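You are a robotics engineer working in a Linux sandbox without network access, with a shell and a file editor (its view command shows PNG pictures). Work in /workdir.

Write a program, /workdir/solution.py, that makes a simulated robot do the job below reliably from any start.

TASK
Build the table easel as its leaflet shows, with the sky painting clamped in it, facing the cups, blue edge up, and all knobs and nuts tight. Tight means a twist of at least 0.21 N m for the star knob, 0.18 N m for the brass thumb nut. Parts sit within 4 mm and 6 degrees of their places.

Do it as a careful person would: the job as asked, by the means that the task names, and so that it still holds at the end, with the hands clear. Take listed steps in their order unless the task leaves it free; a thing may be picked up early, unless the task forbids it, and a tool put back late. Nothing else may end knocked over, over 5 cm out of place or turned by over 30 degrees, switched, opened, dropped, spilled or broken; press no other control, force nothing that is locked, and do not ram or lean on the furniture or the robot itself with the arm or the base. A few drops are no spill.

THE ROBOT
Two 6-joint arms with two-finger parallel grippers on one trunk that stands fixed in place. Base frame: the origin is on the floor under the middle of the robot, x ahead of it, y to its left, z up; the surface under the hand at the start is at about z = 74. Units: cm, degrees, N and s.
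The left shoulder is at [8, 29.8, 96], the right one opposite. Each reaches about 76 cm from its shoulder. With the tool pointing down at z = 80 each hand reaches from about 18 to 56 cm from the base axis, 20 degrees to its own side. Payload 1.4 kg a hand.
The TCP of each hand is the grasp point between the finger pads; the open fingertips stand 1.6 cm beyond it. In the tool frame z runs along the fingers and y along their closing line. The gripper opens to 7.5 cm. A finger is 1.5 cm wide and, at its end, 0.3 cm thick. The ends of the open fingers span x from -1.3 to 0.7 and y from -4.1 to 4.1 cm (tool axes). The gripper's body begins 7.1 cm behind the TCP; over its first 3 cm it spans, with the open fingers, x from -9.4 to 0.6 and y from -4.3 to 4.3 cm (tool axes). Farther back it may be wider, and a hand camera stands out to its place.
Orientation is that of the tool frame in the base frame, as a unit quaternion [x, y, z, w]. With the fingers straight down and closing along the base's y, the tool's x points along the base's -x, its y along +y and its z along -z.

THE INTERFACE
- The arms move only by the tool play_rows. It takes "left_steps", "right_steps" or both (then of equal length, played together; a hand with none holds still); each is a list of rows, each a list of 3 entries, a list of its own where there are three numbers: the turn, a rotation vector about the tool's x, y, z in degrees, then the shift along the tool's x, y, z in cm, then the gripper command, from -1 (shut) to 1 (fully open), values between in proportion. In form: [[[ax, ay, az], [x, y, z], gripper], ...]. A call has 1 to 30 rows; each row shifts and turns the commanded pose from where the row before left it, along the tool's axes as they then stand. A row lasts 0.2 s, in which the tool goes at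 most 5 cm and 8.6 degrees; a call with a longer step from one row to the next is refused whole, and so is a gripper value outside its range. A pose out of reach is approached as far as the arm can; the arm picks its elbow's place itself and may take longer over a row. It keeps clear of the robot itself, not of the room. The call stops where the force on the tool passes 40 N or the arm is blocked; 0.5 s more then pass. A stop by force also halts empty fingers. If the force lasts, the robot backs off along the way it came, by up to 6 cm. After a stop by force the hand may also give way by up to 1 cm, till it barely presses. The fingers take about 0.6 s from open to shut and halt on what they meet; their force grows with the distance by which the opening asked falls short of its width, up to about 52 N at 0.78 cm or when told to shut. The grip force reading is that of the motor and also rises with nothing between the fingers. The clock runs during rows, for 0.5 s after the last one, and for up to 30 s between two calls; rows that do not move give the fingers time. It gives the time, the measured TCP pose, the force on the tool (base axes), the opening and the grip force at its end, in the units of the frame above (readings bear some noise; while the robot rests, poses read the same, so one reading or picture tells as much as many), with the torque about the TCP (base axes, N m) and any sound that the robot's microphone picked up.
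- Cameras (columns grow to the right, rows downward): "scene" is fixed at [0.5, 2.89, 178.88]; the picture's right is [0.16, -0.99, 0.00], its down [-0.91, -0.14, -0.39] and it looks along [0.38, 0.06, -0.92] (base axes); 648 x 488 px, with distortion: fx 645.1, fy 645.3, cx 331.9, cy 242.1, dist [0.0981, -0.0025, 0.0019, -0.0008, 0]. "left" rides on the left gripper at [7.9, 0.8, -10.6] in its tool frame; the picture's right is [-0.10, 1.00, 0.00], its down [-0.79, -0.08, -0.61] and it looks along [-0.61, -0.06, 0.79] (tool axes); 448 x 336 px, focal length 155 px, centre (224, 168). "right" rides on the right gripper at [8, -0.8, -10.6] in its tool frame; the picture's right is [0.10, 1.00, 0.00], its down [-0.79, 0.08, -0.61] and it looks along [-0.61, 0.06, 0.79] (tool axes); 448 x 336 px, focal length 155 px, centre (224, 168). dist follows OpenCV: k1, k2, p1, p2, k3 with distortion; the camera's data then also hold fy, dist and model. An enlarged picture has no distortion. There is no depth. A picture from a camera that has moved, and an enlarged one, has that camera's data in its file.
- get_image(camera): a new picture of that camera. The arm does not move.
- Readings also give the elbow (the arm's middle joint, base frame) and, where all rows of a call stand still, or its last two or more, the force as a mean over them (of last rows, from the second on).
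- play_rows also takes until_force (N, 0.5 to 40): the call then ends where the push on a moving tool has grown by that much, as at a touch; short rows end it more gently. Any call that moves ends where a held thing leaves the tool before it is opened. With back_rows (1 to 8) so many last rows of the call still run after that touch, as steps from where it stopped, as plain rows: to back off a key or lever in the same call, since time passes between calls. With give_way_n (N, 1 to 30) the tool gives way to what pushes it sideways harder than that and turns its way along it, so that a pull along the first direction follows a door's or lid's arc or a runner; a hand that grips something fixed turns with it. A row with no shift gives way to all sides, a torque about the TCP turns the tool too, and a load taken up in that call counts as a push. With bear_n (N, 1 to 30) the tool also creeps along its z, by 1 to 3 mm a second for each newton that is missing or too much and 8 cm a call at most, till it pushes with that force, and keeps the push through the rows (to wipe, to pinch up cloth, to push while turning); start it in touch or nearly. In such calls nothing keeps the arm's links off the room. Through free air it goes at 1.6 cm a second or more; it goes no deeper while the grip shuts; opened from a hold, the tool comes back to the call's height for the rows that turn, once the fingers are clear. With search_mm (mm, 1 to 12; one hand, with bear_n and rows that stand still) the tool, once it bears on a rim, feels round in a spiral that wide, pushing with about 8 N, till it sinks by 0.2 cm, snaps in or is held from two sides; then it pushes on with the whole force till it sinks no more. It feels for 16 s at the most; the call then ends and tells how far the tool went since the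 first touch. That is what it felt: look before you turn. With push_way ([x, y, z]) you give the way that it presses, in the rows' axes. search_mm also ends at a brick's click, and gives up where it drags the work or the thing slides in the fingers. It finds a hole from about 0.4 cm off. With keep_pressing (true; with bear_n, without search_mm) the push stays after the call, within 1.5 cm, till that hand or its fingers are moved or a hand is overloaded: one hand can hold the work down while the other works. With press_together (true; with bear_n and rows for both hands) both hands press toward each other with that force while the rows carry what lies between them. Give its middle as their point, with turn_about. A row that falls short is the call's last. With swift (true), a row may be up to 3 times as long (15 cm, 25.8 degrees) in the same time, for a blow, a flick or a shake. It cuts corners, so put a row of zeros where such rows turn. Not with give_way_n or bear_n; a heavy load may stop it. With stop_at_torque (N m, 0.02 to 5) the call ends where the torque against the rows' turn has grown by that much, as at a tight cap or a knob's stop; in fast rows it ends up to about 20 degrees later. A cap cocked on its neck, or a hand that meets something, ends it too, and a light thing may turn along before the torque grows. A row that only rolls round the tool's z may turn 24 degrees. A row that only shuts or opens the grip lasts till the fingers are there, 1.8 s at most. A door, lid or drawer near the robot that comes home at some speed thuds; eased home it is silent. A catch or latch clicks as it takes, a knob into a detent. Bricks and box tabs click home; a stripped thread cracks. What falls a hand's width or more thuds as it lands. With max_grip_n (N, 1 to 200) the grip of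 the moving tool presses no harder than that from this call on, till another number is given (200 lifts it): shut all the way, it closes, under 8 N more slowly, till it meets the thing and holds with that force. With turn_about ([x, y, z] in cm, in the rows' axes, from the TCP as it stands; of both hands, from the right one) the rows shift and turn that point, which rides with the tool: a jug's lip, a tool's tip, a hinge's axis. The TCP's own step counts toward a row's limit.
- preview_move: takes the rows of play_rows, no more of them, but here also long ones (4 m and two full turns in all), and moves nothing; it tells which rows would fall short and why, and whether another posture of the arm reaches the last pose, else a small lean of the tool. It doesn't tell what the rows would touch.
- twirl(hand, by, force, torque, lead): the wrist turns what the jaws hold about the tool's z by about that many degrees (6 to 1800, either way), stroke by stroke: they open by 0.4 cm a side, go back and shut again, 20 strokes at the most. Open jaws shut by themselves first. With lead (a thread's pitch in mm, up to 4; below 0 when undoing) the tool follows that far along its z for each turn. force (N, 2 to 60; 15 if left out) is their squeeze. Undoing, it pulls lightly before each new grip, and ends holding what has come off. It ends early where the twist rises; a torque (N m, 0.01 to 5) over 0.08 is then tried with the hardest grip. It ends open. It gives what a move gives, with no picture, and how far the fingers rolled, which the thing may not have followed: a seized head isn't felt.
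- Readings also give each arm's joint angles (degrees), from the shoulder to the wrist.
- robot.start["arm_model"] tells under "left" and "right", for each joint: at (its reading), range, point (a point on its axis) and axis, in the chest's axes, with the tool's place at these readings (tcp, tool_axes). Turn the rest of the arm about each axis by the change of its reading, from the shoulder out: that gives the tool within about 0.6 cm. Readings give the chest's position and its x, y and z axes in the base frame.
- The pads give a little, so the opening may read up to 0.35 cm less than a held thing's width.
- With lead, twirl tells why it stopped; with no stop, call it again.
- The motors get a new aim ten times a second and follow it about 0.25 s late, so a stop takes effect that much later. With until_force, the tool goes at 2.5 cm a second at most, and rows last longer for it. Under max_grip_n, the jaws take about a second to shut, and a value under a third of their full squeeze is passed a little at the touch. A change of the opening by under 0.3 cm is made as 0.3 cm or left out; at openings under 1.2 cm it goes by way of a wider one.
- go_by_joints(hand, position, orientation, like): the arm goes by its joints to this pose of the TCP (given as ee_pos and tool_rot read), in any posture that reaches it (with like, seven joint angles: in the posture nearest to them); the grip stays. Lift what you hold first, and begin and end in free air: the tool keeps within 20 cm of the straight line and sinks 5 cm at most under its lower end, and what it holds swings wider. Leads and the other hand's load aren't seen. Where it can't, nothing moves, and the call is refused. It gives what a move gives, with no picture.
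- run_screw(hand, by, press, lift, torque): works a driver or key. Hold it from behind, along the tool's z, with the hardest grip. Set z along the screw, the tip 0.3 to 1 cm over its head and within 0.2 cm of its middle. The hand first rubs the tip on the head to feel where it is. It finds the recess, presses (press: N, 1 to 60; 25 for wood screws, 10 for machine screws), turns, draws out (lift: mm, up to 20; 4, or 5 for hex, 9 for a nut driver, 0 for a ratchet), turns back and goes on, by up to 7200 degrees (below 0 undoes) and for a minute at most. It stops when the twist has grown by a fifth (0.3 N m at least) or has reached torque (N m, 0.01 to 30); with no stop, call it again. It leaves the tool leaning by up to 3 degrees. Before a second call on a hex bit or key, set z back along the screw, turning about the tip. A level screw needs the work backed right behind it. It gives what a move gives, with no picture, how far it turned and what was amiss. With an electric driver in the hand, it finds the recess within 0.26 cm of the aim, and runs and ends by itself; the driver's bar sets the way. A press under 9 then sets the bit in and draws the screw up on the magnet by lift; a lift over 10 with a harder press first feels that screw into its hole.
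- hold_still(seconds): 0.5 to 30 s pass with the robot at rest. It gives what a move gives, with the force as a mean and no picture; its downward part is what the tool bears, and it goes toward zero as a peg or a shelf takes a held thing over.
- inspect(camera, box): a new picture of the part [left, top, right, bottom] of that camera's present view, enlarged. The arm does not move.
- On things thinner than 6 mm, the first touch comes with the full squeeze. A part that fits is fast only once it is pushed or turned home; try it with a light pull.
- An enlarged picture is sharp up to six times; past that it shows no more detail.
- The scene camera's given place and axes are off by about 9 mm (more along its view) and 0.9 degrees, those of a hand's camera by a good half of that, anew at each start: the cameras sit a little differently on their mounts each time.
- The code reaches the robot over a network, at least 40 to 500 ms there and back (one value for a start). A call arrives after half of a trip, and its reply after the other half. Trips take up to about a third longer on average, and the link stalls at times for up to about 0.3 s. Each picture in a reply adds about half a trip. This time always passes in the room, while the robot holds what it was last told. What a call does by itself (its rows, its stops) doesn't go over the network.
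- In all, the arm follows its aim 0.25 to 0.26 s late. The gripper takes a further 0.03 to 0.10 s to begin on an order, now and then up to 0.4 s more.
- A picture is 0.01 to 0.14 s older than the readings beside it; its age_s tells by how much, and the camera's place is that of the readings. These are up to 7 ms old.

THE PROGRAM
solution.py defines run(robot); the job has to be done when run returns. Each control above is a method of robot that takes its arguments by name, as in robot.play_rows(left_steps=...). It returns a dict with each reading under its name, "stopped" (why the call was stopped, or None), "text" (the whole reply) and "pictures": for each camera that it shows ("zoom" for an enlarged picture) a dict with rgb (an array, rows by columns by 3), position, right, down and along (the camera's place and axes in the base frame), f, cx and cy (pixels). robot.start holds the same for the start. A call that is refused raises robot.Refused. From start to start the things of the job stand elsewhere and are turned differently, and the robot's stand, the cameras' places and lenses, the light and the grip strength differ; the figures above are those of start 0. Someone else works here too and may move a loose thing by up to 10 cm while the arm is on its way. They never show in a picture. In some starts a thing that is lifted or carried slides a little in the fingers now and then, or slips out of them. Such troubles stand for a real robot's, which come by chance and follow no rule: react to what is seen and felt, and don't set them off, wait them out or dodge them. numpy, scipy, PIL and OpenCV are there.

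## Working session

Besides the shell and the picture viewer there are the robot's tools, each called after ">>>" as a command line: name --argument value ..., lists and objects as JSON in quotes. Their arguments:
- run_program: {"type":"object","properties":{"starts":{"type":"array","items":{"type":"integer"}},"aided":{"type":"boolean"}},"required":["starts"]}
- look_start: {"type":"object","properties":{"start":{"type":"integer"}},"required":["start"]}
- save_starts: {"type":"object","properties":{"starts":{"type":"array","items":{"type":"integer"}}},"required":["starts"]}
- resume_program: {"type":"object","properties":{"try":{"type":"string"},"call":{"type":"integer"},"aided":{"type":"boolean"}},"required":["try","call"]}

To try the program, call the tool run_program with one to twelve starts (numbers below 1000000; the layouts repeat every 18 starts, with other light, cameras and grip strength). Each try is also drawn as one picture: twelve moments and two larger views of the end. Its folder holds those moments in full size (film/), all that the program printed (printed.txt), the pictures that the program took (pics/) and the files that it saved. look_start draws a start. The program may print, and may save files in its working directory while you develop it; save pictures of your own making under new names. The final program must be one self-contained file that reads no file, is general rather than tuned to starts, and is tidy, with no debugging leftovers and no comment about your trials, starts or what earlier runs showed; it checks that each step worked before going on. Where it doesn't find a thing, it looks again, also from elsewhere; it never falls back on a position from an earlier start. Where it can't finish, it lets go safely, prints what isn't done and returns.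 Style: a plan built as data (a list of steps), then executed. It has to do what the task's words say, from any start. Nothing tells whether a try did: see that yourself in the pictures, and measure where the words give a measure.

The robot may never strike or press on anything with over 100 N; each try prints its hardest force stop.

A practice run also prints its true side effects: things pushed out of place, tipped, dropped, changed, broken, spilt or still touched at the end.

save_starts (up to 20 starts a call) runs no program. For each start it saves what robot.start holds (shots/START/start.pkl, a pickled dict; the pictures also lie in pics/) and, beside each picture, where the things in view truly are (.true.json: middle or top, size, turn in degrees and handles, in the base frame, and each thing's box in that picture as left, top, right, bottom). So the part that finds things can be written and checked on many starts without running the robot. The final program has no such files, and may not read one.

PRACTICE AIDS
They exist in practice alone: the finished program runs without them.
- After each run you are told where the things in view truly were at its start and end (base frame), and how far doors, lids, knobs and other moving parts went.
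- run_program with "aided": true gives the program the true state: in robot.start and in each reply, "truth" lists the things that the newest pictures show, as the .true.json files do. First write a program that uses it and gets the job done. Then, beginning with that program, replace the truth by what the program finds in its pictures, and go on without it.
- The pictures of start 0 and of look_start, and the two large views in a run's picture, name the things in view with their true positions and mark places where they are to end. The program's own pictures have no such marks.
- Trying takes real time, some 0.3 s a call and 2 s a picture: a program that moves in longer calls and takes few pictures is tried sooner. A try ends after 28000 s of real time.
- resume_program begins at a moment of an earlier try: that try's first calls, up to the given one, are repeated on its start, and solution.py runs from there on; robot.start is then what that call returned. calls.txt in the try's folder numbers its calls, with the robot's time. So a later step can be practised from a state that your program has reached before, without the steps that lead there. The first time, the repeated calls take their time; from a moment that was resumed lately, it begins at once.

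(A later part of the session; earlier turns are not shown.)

```bash
cd /workdir; cat src/h_shop.py src/i_scout.py
```

```text
# ---------------------------------------------------------------- the robot and what it knows

class Trouble(Exception):
    """A step did not go as it should."""


class Lost(Trouble):
    """A thing is not where it should be."""

    def __init__(self, body):
        super().__init__("the %s is not where it was" % body.kind)
        self.body = body


TREMOR = np.array([0.45, 0.45, 0.55, 0.7, 0.7, 0.7])
LYING = play((0, 0, 1), (1, 1, 0))
IN_HAND = play((0.6, 1.5, 0.6), (0.15, 0.06, 0.15))


def read_pose(reply, side):
    return pose(Rotation.from_quat(reply[side + "_tool_rot"]).as_matrix(), reply[side + "_ee_pos"])


def row(A, B, grip):
    step = untwist(inv(A) @ B)
    return [np.degrees(step[:3]).round(4).tolist(), step[3:].round(4).tolist(), grip]


def pooled(shares):
    """The support of some bodies taken together; where they are out of sight, nothing speaks against them."""
    each = np.array(list(shares.values()))
    return (each[:, 0] @ each[:, 1] + 4) / (each[:, 1].sum() + 4)


def is_small(part):
    return np.ptp(part.shape.corners, axis=0).max() < 6


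def reach_of(body, margin=0.6):
    """The corners of a box round the body."""
    lo, hi = body.bounds()
    return box_corners(lo - margin, hi + margin)


def paced(poses, cm, degrees):
    """Rows' poses along a finely given way, with a gentle start and end."""
    lengths = np.cumsum([0] + [max(far / cm, angle / degrees, 1e-6) for far, angle in map(gap_between, poses, poses[1:])])
    n = math.ceil(lengths[-1] + 2) if lengths[-1] > 1 else 1
    speeds = np.minimum(np.minimum(np.arange(n) + 1, n - np.arange(n)) / 3, 1)
    marks = np.interp(np.cumsum(speeds) / speeds.sum() * lengths[-1], lengths, np.arange(len(poses)))
    return [blend(poses[k], poses[k + 1], m - k) for m in marks for k in [min(int(m), len(poses) - 2)]]


class Shop:
    """Moves the arms, takes pictures and keeps the model of the table in step with them."""

    def __init__(self, robot):
        start = robot.start
        self.robot, self.rng, self.doubt = robot, np.random.default_rng(0), Doubt()
        self.things, self.fixtures = [], [Body("robot", STAND, np.eye(4))]
        self.lenses, self.scene = start["pictures"], Body("camera", None, np.eye(4))
        self.arms = [Arm(side, inv(read_pose(start, side)) @ picture_pose(self.lenses[side])) for side in SIDE]
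        self.distrust()
        self.read(start)
        for arm in self.arms:
            arm.aim = arm.reading

    def distrust(self):
        """Forget what has been learnt about the errors of the arms and cameras."""
        self.scene.local, self.fixtures[0].local = picture_pose(self.lenses["scene"]), np.eye(4)
        self.doubt.reset(self.scene, play(0.7, 0.8))
        self.doubt.reset(self.fixtures[0], play((0, 0, 0.3), (0.4, 0.2, 0.1)))
        for arm in self.arms:
            arm.camera.local, arm.errors[:] = arm.mount, 0
            self.doubt.reset(arm, np.eye(ERRORS))
            self.doubt.reset(arm.camera, play(0.35, 0.4))

    def read(self, reply):
        for arm in self.arms:
            far, angle = gap_between(arm.reading, read_pose(reply, arm.side))
            arm.reading, arm.gap = read_pose(reply, arm.side), reply[arm.side + "_finger_gap"]
            self.doubt.fade(arm, math.exp(-far / 25 - angle / 50 - (0.06 if far > 0.03 else 0)))
            arm.update()
        self.reply = reply
        return reply

    def other(self, arm):
        return self.arms[1 - self.arms.index(arm)]

    def obstacles(self, arm, but=()):
        things = [thing for thing in self.things if arm.load not in thing.chain() and thing not in but]
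        return things + self.fixtures + self.other(arm).bodies()

    # -- moving

    def play(self, arm, aims, **options):
        """Play rows through these commanded poses; tells why they stopped, if they did."""
        longest = np.array([4.9, 8.4]) * (3 if options.get("swift") else 1)
        aims = [blend(A, B, (k + 1) / n) for A, B in zip([arm.aim] + aims, aims)
                for n in [1 + int(max(gap_between(A, B) / longest))] for k in range(n)]
        for k in range(0, len(aims), 30):
            some = aims[k:k + 30]
            rows = [row(A, B, arm.grip) for A, B in zip([arm.aim] + some, some)]
            reply = self.read(self.robot.play_rows(**{arm.side + "_steps": rows}, **options))
            arm.aim = arm.reading if reply["stopped"] else some[-1]
            note("play", arm.side, len(rows), options, reply)
            if arm.load and arm.grip == -1 and arm.gap < arm.grasp.width - 0.8:
                raise Lost(self.disown(arm))
            if reply["stopped"]:
                return reply["stopped"]
        return None

    def disown(self, arm):
        """The load has left the fingers: it is taken to lie below them till it is found."""
        part, arm.load = arm.load, None
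        part.attach(None)
        part.local = shift(z=TABLE - part.bounds()[0][2]) @ part.local
        self.doubt.reset(part, LYING)
        return part

    def reading_for(self, arm, T):
        q = arm.joints_for(T)
        if slack(q) < -0.5:
            raise Trouble("a pose is out of the %s arm's reach" % arm.side)
        return forward(arm.side, q)

    def glide(self, arm, T, cm=1.0, degrees=4.0, **options):
        """Move the tool straight to T."""
        way = [arm.aim] + line_of(arm.aim, self.reading_for(arm, T), 50, 50)
        return self.play(arm, paced(way, cm, degrees), **options)

    def shaken(self, arm, aims, sizes):
        """The aims with a tremor of the joints laid over them, which undoes their friction."""
        return [forward(arm.side, inverse(arm.side, aim) + (-1) ** k * size * TREMOR) for k, (aim, size) in enumerate(zip(aims, sizes))]

    def settle(self, arm, T, cm=1.0, close=0.07, lag=2.0):
        """Move the tool straight to T through free air, and make up for what it falls short, unless that is over the lag."""
        start = arm.aim
        for trust in (1.0, 0.7, 0.6):
            goal = self.reading_for(arm, T)
            aims = paced([arm.aim, goal], cm, 4.0) + self.shaken(arm, [goal] * 9, np.linspace(1, 0, 9))
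            if self.play(arm, aims) or gap_between(arm.aim, arm.reading)[0] > lag:
                self.play(arm, paced([arm.aim, start], cm, 4.0))
                raise Trouble("the %s hand was stopped" % arm.side)
            arm.aim = blend(arm.aim, arm.reading, trust)
            far, angle = gap_between(arm.tool.T, T)
            if far < close and angle < 6 * close:
                return
        if far > 0.5:
            raise Trouble("the %s hand falls short" % arm.side)

    def way_to(self, arm, T):
        goal = inverse(arm.side, self.reading_for(arm, T))
        return next(filter(None, (find_way(arm, goal, self.obstacles(arm), self.rng, margin) for margin in (1.8, 1.1))), None)

    def travel(self, arm, T, way=None):
        """Bring the tool to T round all that is in the way."""
        way = way or self.way_to(arm, T)
        if way is None:
            raise Trouble("there is no free way for the %s arm" % arm.side)
        arm.aim, arm.watching, arm.travelled, aims = arm.reading, False, True, []
        for a, b in zip(way, way[1:]):
            poses = [forward(arm.side, q) for q in [a] + between(a, b, 1.5)]
            aims += paced(poses, *((3.5, 7.5) if arm.load is None else (2.5, 6.0)))
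        if self.play(arm, aims) or gap_between(arm.reading, arm.aim)[0] > 3:
            raise Trouble("the %s arm was held up on its way" % arm.side)

    def open(self, arm, gap):
        arm.grip = float(np.clip(gap / 3.75 - 1, -1, 1))
        self.play(arm, [arm.aim])

    def shut(self, arm, force):
        arm.grip = -1.0
        self.play(arm, [arm.aim], max_grip_n=force)

    # -- looking

    def shoot(self, arm=None, around=None):
        """A picture of an arm's camera or of the scene camera; an enlarged one of the points around, if given."""
        name, camera = (arm.side, arm.camera) if arm else ("scene", self.scene)
        if around is None:
            return View(self.robot.get_image(camera=name)["pictures"][name], camera)
        lens = self.lenses[name]
        size = np.array(lens["rgb"].shape[1::-1])
        Q = apply(inv(camera.T), around)
        U = np.clip(Q[:, :2] / np.maximum(Q[:, 2:], 1) * lens["f"] + (lens["cx"], lens["cy"]), 0, size)
        half = size / 2 * np.clip(((np.ptp(U, axis=0) + 16) / size).max(), 0.22, 1)
        middle = np.clip((U.min(0) + U.max(0)) / 2, half, size - half)
        box = np.r_[middle - half, middle + half].round().astype(int).tolist()
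        return View(self.robot.inspect(camera=name, box=box)["pictures"]["zoom"], camera)

    def screens(self):
        return self.things + self.fixtures[:1] + [body for arm in self.arms for body in arm.bodies()]

    def supports(self, views, bodies, across=False):
        """For each body, the share of its visible edge that the views confirm, and how many points that is."""
        screens, shares = self.screens(), {}
        for body in bodies:
            each = np.array([view.support(body, screens, across) for view in views])
            shares[body] = (each[:, 0] @ each[:, 1] / max(1, each[:, 1].sum()), int(each[:, 1].sum()))
        return shares

    def study(self, views, marks):
        """Bring the model into line with what these pictures show of the marks. Returns the supports of those in view."""
        arms = [arm for arm in self.arms if any(view.camera is arm.camera for view in views)]
        screens = self.screens()
        targets = [mark for mark in marks if any(len(view.visible(mark, screens)[0]) >= 8 for view in views)]
        for attempt in range(2):
            nodes = {node for body in targets + [view.camera for view in views] for node in body.chain()}
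            bodies = [key for key in self.doubt.spans if key in nodes]
            free, gain = self.doubt.freedom(bodies, [arm for arm in self.arms if arm in arms or arm.tool in nodes])
            before = {body: body.local for body in free}
            a, spread = fit(views, targets, free, screens, rng=self.rng)
            if attempt == 0:
                shares = self.supports(views, targets)
            for body, local in before.items():
                body.local = local
            good = [body for body in targets if shares[body][0] > 0.4]
            if len(good) == len(targets) or attempt == 1:
                self.doubt.accept(gain, a, spread)
            if len(good) in (0, len(targets)):
                break
            targets = good
        for view in views:
            view.charts = {}
        note("study", views, shares, self)
        return shares

    def confirmed(self, views, body):
        """The support of a body; for a long one, that of its cross edges where this is less, as when it has slid."""
        share = self.supports(views, [body])[body]
        cross = share if is_small(body) else self.supports(views, [body], True)[body]
        return min((part * count + 4) / (count + 4) for part, count in (share, cross))

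    def look(self, arm, around=None, needed=None, whole=True, afar=None):
        """Study the hand's view, and the parts of it and of a second camera's that show the points around and afar.

        The needed thing and the load are sought more widely where they don't show. Returns the pictures."""
        def seek(body, doubt, support, gain):
            before, mark = support(), self.doubt.mark()
            if before < 0.55:
                self.doubt.widen(body, doubt)
                self.study(views, marks)
                if support() < before + gain:
                    self.doubt.rewind(mark)
                note("seek", body.kind, before, support())

        def showing(body):
            return pooled(self.supports(views, [thing for thing in self.things if body in thing.chain()]))

        for thing in self.things:
            if thing.parent is None:
                self.doubt.widen(thing, LYING * (0.1, 0.03, 0.03))
        self.doubt.widen(self.scene, play(0.02, 0.03))
        carried, arm.travelled = arm.load and arm.travelled, False
        if carried:
            self.doubt.widen(arm.load, IN_HAND)
        views = [self.shoot(arm)] if whole else []
        second = self.other(arm) if self.other(arm).watching else None
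        views += [self.shoot(camera, P) for camera, P in ((arm, around), (second, afar)) if P is not None]
        marks = self.things + arm.fingers * (arm.load is None)
        shares = self.study(views, marks)
        if needed and afar is None and not any(needed in body.chain() for body in shares):
            views.append(self.shoot(None, reach_of(needed, 6)))
            self.study(views, marks)
        if needed:
            seek(needed, LYING * (5, 1.2, 1.2), lambda: showing(needed), 0.03)
        if arm.load:
            seek(arm.load, 4 * IN_HAND, lambda: self.confirmed(views, arm.load) if carried else showing(arm.load), 0.15)
        if needed and showing(needed) < 0.45:
            raise Lost(needed)
        return views


# ---------------------------------------------------------------- taking stock of the table

TILES = [box_corners((x, y, TABLE), (x + 32, y + 35, TABLE + 4)) for x in (13, 45) for y in (-45, -10, 25)]
TOURS = ((((31, 45, 96), 0, -10), ((33, 30, 95), -75, 5), ((42, 22, 97), -10, 15), ((31, 3, 95), 60, -10), ((38, 2, 96), -40, 10)),
         (((32, 38, 98), 60, 0), ((45, 38, 100), -30, 20), ((31, 16, 97), -80, -10), ((46, 8, 100), -15, 20), ((30, 20, 96), 0, -12)))
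WATCHES = np.array([tool_at((0, 0, 0), yaw, pitch) for yaw in range(-150, 151, 15) for pitch in (-25, -10, 5, 20)])
GAZES = unit([(0, -0.55, 1), (-0.6, -0.4, 1), (0.6, -0.4, 1)])
KIT = ("base", "beam", "ledge", "clamp", "upright", "upright", "rail", "painting", "cup", "cup", "knob", "knob", "nut", "nut", "peg", "peg")
SURE, LIKELY = 0.8, 0.62


class Scout(Shop):
    """Finds the parts, and finds them again when they have been moved."""

    def __init__(self, robot):
        super().__init__(robot)
        self.parts = [Body(kind, SHAPES[kind], np.eye(4)) for kind in KIT]
        self.base, self.clutter, self.unmoved = self.parts[0], None, set()

    def park(self, arm, first=True):
        """Take an arm out of the way; the other one goes before it if it has to."""
        home = forward(arm.side, (90 * SIDE[arm.side], 0, 82, 75, 0, 0))
        if gap_between(arm.reading, home)[0] > 8:
            way = self.way_to(arm, home)
            if way is None and first:
                self.park(self.other(arm), False)
            self.travel(arm, home, way)

    def watch(self, arm, point):
        """Post the other hand where its camera sees the point from another side than this arm's does, if it can."""
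        other, eye = self.other(arm), arm.camera.T[:3, 3]
        rays = WATCHES[:, :3, :3] @ other.camera.local[:3, :3] @ GAZES.T
        posts = [(abs(ray @ unit(point - eye)) + far / 50, shift(*(point - far * ray - T[:3, :3] @ other.camera.local[:3, 3])) @ T)
                 for T, some in zip(WATCHES, rays) for ray in some.T for far in (20, 25, 31, 38)]
        costs = np.array([cost for cost, _ in posts]) + strain(other, np.array([[T] for _, T in posts])) / 25
        round_about = point + 1.4 * np.array([X, Y, -X, -Y, Z]) + 0.3 * Z
        screens = [body for body in self.obstacles(other, [arm.load]) if isinstance(body.shape, Shape)]
        for k in np.argsort(costs)[:min(400, np.isfinite(costs).sum())]:
            T, q = posts[k][1], other.joints_for(posts[k][1], 1)
            eye = (T @ other.camera.local)[:3, 3]
            if slack(q) > 3 and other.room([q], other.gap, self.obstacles(other), floor=TABLE + 1) > 2.7 and sum(np.any(
                    [body.shape.hides(apply(inv(body.T), eye), apply(inv(body.T), round_about), 0.05) for body in screens], 0)) < 2:
                note("watch", round(costs[k], 2), fmt(T), eye - point)
                self.travel(other, T)
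                self.look(other)
                other.watching = True
                return

    def search(self, parts, sights, least, doubt):
        """Search the sights for those of the parts that are not known, and tell whether any was found."""
        known, failed = len(self.things), set()
        for part in parts:
            if part not in self.things and part.kind not in failed:
                merit = find(part, [], sights, self.things, self.rng)
                note("find", part.kind, round(float(merit), 2), fmt(part.T))
                if merit < least:
                    failed.add(part.kind)
                else:
                    self.things.append(part)
                    self.doubt.reset(part, doubt)
        return len(self.things) > known

    def keep(self, views, marks=()):
        self.study(views, self.things + list(marks))
        return [Sight(view, [body for body in self.screens() if body.kind in ("robot", "lens")]) for view in views]

    def tour(self, stations):
        """Pictures of the table from the scene camera and from above; yields those of each place."""
        for arm in self.arms:
            self.park(arm)
        yield [self.shoot(None, tile) for tile in TILES]
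        for arm in self.arms:
            k = SIDE[arm.side]
            for (x, y, z), yaw, pitch in stations if arm.load is None else ():
                T = tool_at((x, k * y, z), k * yaw, pitch)
                q = arm.joints_for(T)
                if slack(q) > 1 and arm.room([q], arm.gap, self.obstacles(arm)) > 2.2:
                    self.travel(arm, T)
                    yield [self.shoot(arm)]
            self.park(arm)

    def review(self, album):
        """Go through the pictures again, to learn the robot's errors afresh from all that is known by now."""
        now, sights = self.reply, []
        self.distrust()
        for thing in self.things:
            self.doubt.reset(thing, LYING * (1, 0.3, 0.3))
        self.doubt.widen_together({thing: play(0, (2, 2, 0)) for thing in self.things})
        for arm in self.arms:
            self.study([view for _, views in album for view in views if view.camera is arm.camera], arm.fingers)
        for reply, views in album:
            self.read(reply)
            self.study(views, self.things)
        for reply, views in album:
            self.read(reply)
            sights += self.keep(views, self.fixtures[:1])
        self.read(now)
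        return sights

    def survey(self):
        """Find all the parts, and map what else is on the table."""
        album = []
        for stations in TOURS:
            for views in self.tour(stations):
                album.append((self.reply, views))
                if self.search(self.parts[:8], self.keep(views), 0.92, LYING * (3, 2, 2)):
                    self.study(views, self.things)
            sights, self.things = self.review(album), []
            for least in (SURE, LIKELY):
                if self.search(self.parts, sights, least, LYING):
                    sights = self.review(album)
            if len(self.things) == len(self.parts):
                self.clutter = Clutter(sights, self.things)
                self.fixtures[1:] = [Body("clutter", self.clutter, np.eye(4))]
                return
        raise Trouble("not found: " + ", ".join(part.kind for part in self.parts if part not in self.things))

    def find_again(self, body):
        """Look for a thing that has been moved, from more and more places."""
        was, sights = body.local, []
        riders = [thing for thing in self.things if body in thing.chain()[1:]]
        others = [thing for thing in self.things if body not in thing.chain() and thing.chain()[-1].kind != "tool"]
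        for stations, least in zip(TOURS, (SURE, LIKELY)):
            for views in self.tour(stations):
                sights += self.keep(views)
                merit = find(body, riders, sights, others, self.rng, was)
                note("again", body.kind, round(float(merit), 2), fmt(body.T), fmt(was))
                if merit > least:
                    if gap_between(was, body.local)[0] < 0.6:
                        self.unmoved.add(body)
                    return self.doubt.reset(body, LYING * (1.5, 0.5, 0.5))
                body.local = was
        raise Trouble("the %s is nowhere to be seen" % body.kind)
```

```bash
cd /workdir; cat src/k_carry.py; cat dbg.py wrap.py
```

```text
# ---------------------------------------------------------------- picking up, carrying and putting down

RELAY = {kind: 11.0 for kind in HANDLING} | {"peg": 15.0, "painting": 20.0}
HOOK, MIDWAY, ARMS_LENGTH = 0.45, 40.0, 64.5
FIRM = Body("table", None, np.eye(4))
APRON = Shape().box(both(14), (-10, 8), (0, 30))


def close_up(part):
    """What to enlarge when looking at a part: nothing for a big one."""
    return reach_of(part) if is_small(part) else None


def ghost(kind, T):
    """A part where it is yet to come."""
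    return Body(kind, SHAPES[kind], T, FIRM)


class Carrier(Scout):
    """Moves the parts about on the table."""

    def __init__(self, robot):
        super().__init__(robot)
        self.misses = collections.Counter()

    def fixed_things(self, but=()):
        return [thing for thing in self.things if thing not in but and thing.chain()[-1].kind != "tool"] + self.fixtures

    def loose(self, kind):
        return [thing for thing in self.things if thing.kind == kind and thing.parent is None]

    def picks(self, part, obstacles):
        """The ways to take hold of a part, or the one way in which it is held."""
        for arm in self.arms:
            if arm.load is part:
                return {(arm, arm.grasp): Option(0.0, arm, arm.grasp, None)}
        obstacles = [body for body in obstacles if part not in body.chain()]
        slide = [shift(overhang(part), 0, height) for height in (4.5, 0.4) if overhang(part)]
        if slide and clearance(apply(slide[1] @ part.T, part.shape.cloud(1.0)), [body for body in obstacles if body.kind in HANDLING], floor=0) < 0.3:
            return {}
        found = options(self.arms, part.kind, part.T, np.array(slide + [over(part, lift[2, 3]) for lift in LIFT]), obstacles)
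        return {key: option._replace(cost=option.cost + 2.5 * self.misses[part, key] ** 2) for key, option in found.items()}

    def free_spots(self, part, poses, obstacles, margin):
        """Which of the poses keep the part on the table and leave the margin between it and the obstacles."""
        P = ((poses[:, None, :3, :3] @ part.shape.cloud(2.0)[:, :, None])[..., 0] + poses[:, None, :3, 3]).reshape(-1, 3)
        return ((distances(P, obstacles) > margin) & self.clutter.bears(P)).reshape(len(poses), -1).all(1)

    def plan_relay(self, part, puts, now, then, spared=(), stand=None):
        """The cost, pick and put of a move on the table after which the part can be taken with a grasp of puts.

        It is to be out of the way of the spared options, and of the easel where that stands or is to stand."""
        now, then = ([body for body in bodies if body is not part] for bodies in (now, then))
        picks, best = self.picks(part, now), (math.inf, None, None)
        if not picks or not puts:
            return best
        rests = [turn(Z, yaw) @ rest for _, rest in STANCES[part.kind][part.kind == "painting":]
                 for yaw in (range(0, 360 // len(HANDLING[part.kind].turns), 15) if rest[2, 2] > 0.5 or part.kind == "upright" else range(0, 360, 45))]
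        spots = np.array([on_table(x, y, 0) @ rest for x in range(21, 58, 3) for y in range(-39, 52, 3) for rest in rests])
        ends = []
        for found in (picks, puts):
            keys = sorted(found, key=lambda key: found[key].cost + key[1].cost)
            keys = [key for arm in self.arms for key in [key for key in keys if key[0] is arm][:4]]
            ends.append((keys, np.array([found[key].cost + key[1].cost + ease(*key, part.kind, spots, LIFT[::2]).min(1) for key in keys])))
        costs = ends[0][1].min(0) + ends[1][1].min(0) + np.linalg.norm(spots[:, :3, 3] - part.T[:3, 3], axis=1) / 40
        order = np.argsort(costs)[:np.isfinite(costs).sum()]
        if len(order):
            apron = Body("room", APRON, self.base.T if stand is None else stand)
            order = order[self.free_spots(part, spots[order], list({*now, *then, apron}), 2.2)]
        order = (k for k in order[:600] if all(option.room([ghost(part.kind, spots[k])]) > 1.5 for option in spared))
        for k in itertools.islice(order, 80):
            if costs[k] > best[0] - 1:
                break
            give, take = (keys[each[:, k].argmin()] for keys, each in ends)
            put = best_turn(*give, part.kind, spots[k], LIFT, now)
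            cost = picks[give].cost + give[1].cost + put.cost + puts[take].cost + take[1].cost
            if cost < best[0]:
                best = min(best, (cost + best_turn(*take, part.kind, spots[k], LIFT, then).cost, picks[give], put), key=lambda item: item[0])
        return best

    def clasp(self, arm, part, held):
        self.shut(arm, HANDLING[part.kind].squeeze)
        if abs(arm.gap - held.width + 0.1) > 0.45:
            self.open(arm, held.opening)
            self.withdraw(arm)
            raise Trouble("the fingers did not close on the %s" % part.kind)
        part.parent, part.local, arm.load, arm.grasp = arm.tool, inv(held.pose), part, held
        self.doubt.reset(part, IN_HAND)

    def release(self, arm, parent, T, doubt):
        part = arm.load
        self.open(arm, min(arm.grasp.opening, arm.grasp.width + 1.3))
        arm.load, part.parent = None, parent
        part.place(T)
        self.doubt.reset(part, doubt)

    def withdraw(self, arm, far=4.0):
        """Draw the open hand off along the freest line."""
        T, best = arm.tool.T, (-math.inf, None)
        for way in (Z, -T[:3, 2], unit(Z - T[:3, 2]), -unit(T[:3, 2] * (1, 1, 0))):
            qs = np.array([arm.joints_for(shift(*(way * d)) @ T, 1) for d in np.linspace(0, far, 5)[1:]])
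            if slack(qs).min() > 0:
                rooms = [arm.room([q], arm.gap, self.obstacles(arm), floor=TABLE - 1) for q in qs]
                best = max(best, (min(rooms) + 0.2 * rooms[-1], tuple(way)))
        if best[1] is None or self.glide(arm, shift(*(far * np.array(best[1]))) @ T):
            raise Trouble("the %s hand can't draw back" % arm.side)

    def spread(self, arm, gap):
        """Make an arm ready for work, with the fingers set to this gap where they meet nothing."""
        for _ in range(3):
            if min(arm.room([arm.q], width, self.obstacles(arm)) for width in np.linspace(arm.gap, gap, 4)) < 0.7:
                self.withdraw(arm, 2.5)
        self.park(self.other(arm))
        before = arm.gap
        self.open(arm, gap)
        if abs(arm.gap - gap) > 0.5:
            self.open(arm, before)
            self.withdraw(arm)
            raise Trouble("something is in the %s fingers' way" % arm.side)

    def close_in(self, arm, goal, look, close, looks=2):
        """Bring the tool to the pose that goal() tells, till a look confirms it."""
        for _ in range(looks):
            self.settle(arm, goal(), close=close)
            look()
            far, angle = gap_between(arm.tool.T, goal())
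            note("align", fmt(inv(goal()) @ arm.tool.T))
            if far < close and angle < 6 * close:
                return
        self.settle(arm, goal(), close=close)

    def eye_up(self, arm, part):
        """Look at a part that is to be picked up; one that seems to have been moved is to be sought properly."""
        before = part.T
        views = self.look(arm, close_up(part), part, afar=box_corners(*both(7, arm.tool.T[:3, 3])) if self.other(arm).watching else None)
        if gap_between(before, part.T)[0] > 1.2 or not (is_small(part) or part in self.unmoved or self.confirmed(views, part) > 0.62):
            raise Lost(part)

    def pick(self, part, option):
        arm, held = option.arm, option.grasp
        if arm.load is part:
            return
        G = inv(part.T) @ option.pose @ held.pose
        try:
            self.spread(arm, held.opening)
            self.travel(arm, over(part, LIFT[0, 2, 3]) @ part.T @ G)
            if overhang(part) and (part.T @ G)[0, 3] < FRONT + 5:
                self.watch(arm, (part.T @ G)[:3, 3])
            self.eye_up(arm, part)
            above = np.clip(part.bounds()[1][2] + 0.4 - apply(part.T @ G, TIPS)[:, 2].min(), 1.4, 3.0)
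            self.close_in(arm, lambda: over(part, above) @ part.T @ G, lambda: self.eye_up(arm, part), 0.18, 1)
            self.settle(arm, part.T @ G, 0.6, *((0.9, 0.9) if held in BY_SOCKET else (0.12, 0.65)))
            slide = overhang(part)
            self.clasp(arm, part, held)
        except Trouble as trouble:
            self.misses[part, (arm, held)] += not isinstance(trouble, Lost)
            raise
        if slide:
            self.glide(arm, shift(slide + 0.2, 0, 0.4) @ arm.tool.T, 0.5)
        self.glide(arm, LIFT[0] @ arm.tool.T)
        arm.travelled = True
        self.look(arm, close_up(part))
        self.park(self.other(arm))
        note("lifted", fmt(held.pose @ part.local))

    def feed(self, arm, goal, start, end, rows, wiggle=(0, 0, 0)):
        """Carry the held part from goal(start) to goal(end), trembling, and wiggled along its x and y and about its z."""
        steps = np.arange(1, rows + 1)
        sizes = np.minimum(1, np.minimum(steps, rows - steps) / 3)
        asides = wiggle * sizes[:, None] * np.sin(steps[:, None] * np.pi / (3, 7, 4))
        aims = [self.reading_for(arm, goal(start + (end - start) * min(1, k / (rows - 2))) @ shift(x, y) @ turn(Z, yaw) @ inv(arm.load.local))
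                for k, (x, y, yaw) in zip(steps, asides)]
        return self.play(arm, self.shaken(arm, aims, 0.8 * sizes))

    def put_down(self, arm, T):
        part = arm.load
        self.travel(arm, LIFT[0] @ T @ inv(part.local))
        self.close_in(arm, lambda: shift(z=1.0) @ T @ inv(part.local), lambda: self.look(arm, close_up(part)), 0.25)
        self.feed(arm, lambda height: shift(z=height) @ T, 1.0, -0.15, 8)
        self.release(arm, None, T, LYING * (1.5, 0.3, 0.3))
        self.withdraw(arm)
        self.look(arm, close_up(part), part)

    def shift_part(self, part, pick, put):
        note("shift", part.kind, pick.arm.side, HANDLING[part.kind].grasps.index(pick.grasp), fmt(put.pose))
        self.pick(part, pick)
        self.put_down(pick.arm, put.pose)

    def plan_stow(self, part, spared, stand=None):
        """The pick and put that take a part out of the way, to where it can be picked up again."""
        anyhow = {(arm, held): Option(0.0, arm, held, None) for arm in self.arms for held in HANDLING[part.kind].grasps}
        return self.plan_relay(part, anyhow, self.fixed_things(), self.fixed_things(), spared, stand)[1:]

    def make_way(self, part, wish, site):
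        """Stow, off the site, one of the fewest loose parts without which wish(obstacles) has options; tells whether it did."""
        def cheapest(but):
            return sorted(filter(None, wish(self.fixed_things(but + [part]))), key=lambda option: option.cost)[:2]

        blockers = [thing for thing in self.things if thing.parent is None and thing not in (part, self.base)]
        found = cheapest(blockers)
        if not found:
            return False
        for other in sorted(blockers, key=lambda thing: -np.linalg.norm((thing.T - part.T)[:3, 3])):
            fewer = [thing for thing in blockers if thing is not other]
            still = cheapest(fewer)
            if still:
                blockers, found = fewer, still
        for other in blockers:
            pick, put = self.plan_stow(other, found, site)
            if pick:
                self.shift_part(other, pick, put)
                return True
        return False

    def touch(self, part, option, normal, moves):
        """Set shut fingertips on a part, and move them by the steps given."""
        arm, T = option.arm, option.pose
        note("touch", part.kind, arm.side, fmt(T), np.round(moves, 1).tolist())
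        G, root = inv(part.T) @ T, part.chain()[-1]
        self.spread(arm, 0.0)
        self.travel(arm, hover(T, normal))
        self.look(arm, close_up(part), root)
        self.close_in(arm, lambda: shift(*(0.8 * normal)) @ part.T @ G, lambda: self.look(arm, close_up(part), root), 0.15, 1)
        T = part.T @ G
        for move in moves:
            self.glide(arm, shift(*move) @ T, 0.3)
        self.glide(arm, hover(arm.tool.T, normal))

    def plan_drag(self, part, others):
        """How a fingertip over its edge can draw a part out from the stand, or in from afar: the options in turn, and the move."""
        lo, hi = part.bounds()
        top, behind = np.r_[(lo + hi)[:2] / 2, hi[2] - HOOK], np.arange(0, 15, 0.1)
        firm = [body for body in others if body is not self.fixtures[0]]
        for way in (turn(Z, 180 * (top[0] > MIDWAY) + angle)[:3, 0] for angle in (0, 15, -15, 30, -30)):
            for far in (3.5, 4.5, 6):
                poses = np.array([shift(*(way * far * s)) @ part.T for s in (0.6, 0.9, 1.0)])
                if self.free_spots(part, poses, firm, 0.4).all() and options(self.arms, part.kind, poses[1], LIFT, others):
                    edge = behind[part.shape.distance(apply(inv(part.T), top - behind[:, None] * way)) < 0.01].max()
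                    move, points = (far + 1) * way, [top - (edge + past) * way for past in (0.8, 1.2)]
                    touch = best_touch(self.arms, points, Z, [0 * move, move], others, part, 0.1)
                    if touch:
                        return [touch, touch._replace(pose=shift(*move) @ touch.pose)], move
                    break
        return [], None

    def plan_sweep(self, part, others):
        """How the side of the held rail can sweep a small part toward a shoulder: the options in turn, and the move."""
        def remoteness(move):
            return max(ARMS_LENGTH, min(np.linalg.norm((part.T[:3, 3] + move - shoulder(arm.side))[:2]) for arm in self.arms))

        moves = sorted((turn(Z, angle)[:3, 0] * far for angle in range(80, 286, 5) for far in (5, 7, 9, 11)),
                       key=lambda move: remoteness(move) + np.linalg.norm(move) / 20)
        for bar in self.loose("rail"):
            picks, rest = self.picks(bar, others + [part]), [body for body in others if body is not bar]
            # The map of the clutter errs on the safe side; to get a part away from it, the rail may start within its fringe.
            cramped = not self.free_spots(part, part.T[None], self.fixtures[1:], 3.4)[0]
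            for start, gain in [(rest, 0.5)] + cramped * [([body for body in rest if body.kind != "clutter"], -0.5)]:
                for move, end in itertools.product([move for move in moves if remoteness(move) < remoteness(0) - gain], (-5.2, 5.2)):
                    offsets = np.array([LIFT[0], np.eye(4), shift(*(3.5 * unit(move))), shift(*(move + 0.4 * unit(move)))])
                    T = on_table(*part.T[:2, 3], math.degrees(math.atan2(move[1], move[0])) + 90)
                    T = T @ shift(end, part.shape.corners[:, 0].max() + 1.6, 0.3)
                    if (self.free_spots(part, offsets[2:] @ part.T, others, 1.5).all() and self.free_spots(bar, T[None], start, 0.4).all()
                            and self.free_spots(bar, offsets[2:] @ T, rest, 0.4).all()):
                        _, pick, put = best_pair(picks, options(self.arms, "rail", T, offsets, rest))
                        if pick:
                            return [pick, put], offsets[-1, :3, 3]
        return [], None

    def sweep(self, part, pick, put, move):
        """Take the rail, sweep a part along with it, and lay the rail back."""
        def tool(offset):
            return shift(*offset) @ pose(put.pose[:3, :3], part.T[:3, 3] + beside) @ inv(bar.local)

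        arm, bar, beside = pick.arm, self.loose("rail")[0], (put.pose - part.T)[:3, 3]
        note("sweep", part.kind, arm.side, HANDLING["rail"].grasps.index(pick.grasp), fmt(put.pose), move.round(1))
        self.pick(bar, pick)
        self.travel(arm, tool(3 * Z + 4 * unit(beside - (beside @ unit(move)) * unit(move))))
        self.look(arm, reach_of(part, 5), part)
        self.close_in(arm, lambda: tool(1.7 * Z), lambda: self.look(arm, reach_of(part, 5), part), 0.15)
        self.settle(arm, tool(0 * Z), close=0.15)
        self.glide(arm, tool(move), 0.4)
        self.glide(arm, tool(0.93 * move + 4.5 * Z))
        self.shoved(part, move)
        self.put_down(arm, pick.pose)

    def shoved(self, part, move):
        part.local = shift(*(move - 0.6 * unit(move))) @ part.local
        self.doubt.reset(part, LYING * (8, 1.0, 1.0))

    def free_up(self, part):
        """Do something for a part that no hand can pick up: move another aside, or draw it over the table. Tells whether it did."""
        plan = self.plan_sweep if part.T[0, 3] > MIDWAY and is_small(part) else self.plan_drag
        site = on_table(*part.T[:2, 3], 90)
        steps, move = plan(part, self.fixed_things([part]))
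        if not steps:
            return (self.make_way(part, lambda others: self.picks(part, others).values(), site)
                    or self.make_way(part, lambda others: plan(part, others)[0], site))
        if plan == self.plan_drag:
            self.touch(part, steps[0], Z, [0 * move, move])
            self.shoved(part, move)
        else:
            self.sweep(part, *steps, move)
        self.find_again(part)
        return True
import pickle, time as _time, traceback
_LOG = open("log.txt", "w"); _N = [0]; _T0 = _time.time(); _NOW = [0]
np.set_printoptions(precision=2, suppress=True, linewidth=200)
def say(*a):
    print("%4.0f #%d" % (_NOW[0], _C[0]), *a, file=_LOG, flush=True)
def _draw(view, bodies, screens):
    im = view.rgb.copy()
    for b in bodies:
        P, D = view.visible(b, screens)
        if len(P) == 0: continue
        U, N, _, Q = view.normals(b.T, P, D); o, w = view.edges_near(U, N, 2)
        for u, oo, ww in zip(U, o, w):
            cv2.circle(im, (int(u[0] * 16), int(u[1] * 16)), 10, (0, 255, 255) if ww > 0 and abs(oo) < 1 else (255, 0, 0), -1, cv2.LINE_AA, 4)
    return im
def note(what, *a):
    if what == "play":
        side, n, options, r = a; _NOW[0] = r["time"]
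        extra = " | ".join(l for l in r["text"].split("\n") if l and not l.startswith(("time", "left_", "right_", "chest", "truth", "left joints", "right joints")))[:300]
        say("  play", side[0], n, options or "", np.array(r[side + "_ee_pos"]), "F", r[side + "_wrist_force"], "M", r[side + "_torque"], "gap", r[side + "_finger_gap"], extra)
    elif what == "study":
        views, shares, shop = a; _N[0] += 1
        say("  study", _N[0], " ".join("%s %.2f/%d" % (b.kind, s, n) for b, (s, n) in shares.items()))
        scr = shop.screens(); ims = [_draw(v, list(shares), scr) for v in views]
        h = max(i.shape[0] for i in ims)
        cv2.imwrite("v%03d.jpg" % _N[0], np.hstack([np.pad(i, ((0, h - len(i)), (0, 0), (0, 0))) for i in ims])[..., ::-1])
    elif what != "try":
        say(what, *a)
NAMES = {'easel base': 'base', 'foot beam': 'beam', 'star knob': 'knob', 'easel upright': 'upright', 'ledge peg': 'peg', 'canvas ledge': 'ledge', 'sky painting': 'painting', 'top clamp': 'clamp', 'head rail': 'rail', 'brass thumb nut': 'nut', 'dipper cup': 'cup'}
def truth_pose(t):
    T = on_table(t['centre'][0], t['centre'][1], t['yaw'])
    if t['name'] == 'easel upright': T = T @ shift(0, -13.1, .9) @ turn(X, -90)
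    if t['name'] == 'sky painting': T = T @ shift(z=.8)
    return T
def fmt(T):
    return "%s %s" % (T[:3, 3].round(2), np.degrees(log3(T[:3, :3])).round(1))
class Rec:
    """logs replies so that a run can be replayed offline"""
    def __init__(self, robot):
        self.robot, self.start, self.Refused = robot, robot.start, robot.Refused
        self.f = open("replies.pkl", "wb"); self.save("start", {}, robot.start)
    def save(self, name, k, r):
        r = dict(r); r["pictures"] = {c: dict(p, rgb=cv2.imencode(".png", p["rgb"])[1]) for c, p in (r.get("pictures") or {}).items()}
        pickle.dump((name, k, r), self.f); self.f.flush()
    def __getattr__(self, name):
        def call(**k):
            r = getattr(self.robot, name)(**k); self.save(name, k, r); _C[0] += 1; return r
        return call
_C = [0]
import sys, types, os
def _expose():
    m = sys.modules.setdefault(__name__, types.ModuleType(__name__)); m.__dict__.update(globals())
class _P(pickle.Pickler):
    def persistent_id(self, o):
        if isinstance(o, Shape):
            return next((k for k, s in SHAPES.items() if s is o), None)
        return "robot" if isinstance(o, Rec) else None
    def reducer_override(self, o):
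        if isinstance(o, type) and globals().get(o.__name__) is o: return (eval, ("__import__('builtins')._G[%r]" % o.__name__,))
        return NotImplemented
RESUME = None; UPTO = 99
def checkpoint(w, k, step):
    if RESUME and k < RESUME[1] or k > UPTO: return False
    _P(open("state_%s.pkl" % k, "wb")).dump((_C[0], w)); say("STEP", k, *step[:1], step[1] if len(step) > 1 and isinstance(step[1], str) else "", "cpu %.0f real %.0f" % (_time.process_time(), _time.time() - _T0))
    return True
def begin(robot):
    return restore(robot, "/workdir/runs/%s/state_%d.pkl" % RESUME) if RESUME else Builder(Rec(robot))
def restore(robot, path):
    import builtins; builtins._G = globals()
    rec = Rec(robot)
    class U(pickle.Unpickler):
        def persistent_load(self, k): return rec if k == "robot" else SHAPES[k]
    _C[0], w = U(open(path, "rb")).load()
    return w
def truths(w, kind):
    return [(t["centre"], t["yaw"], t["tilt"]) for t in w.reply.get("truth", []) if NAMES.get(t["name"]) in (kind, "base")]
_run = run
def run(robot):
    try: _run(robot)
    except Exception: say(traceback.format_exc()); print(traceback.format_exc()[-400:])
    say("END cpu %.0f real %.0f" % (_time.process_time(), _time.time() - _T0))
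```

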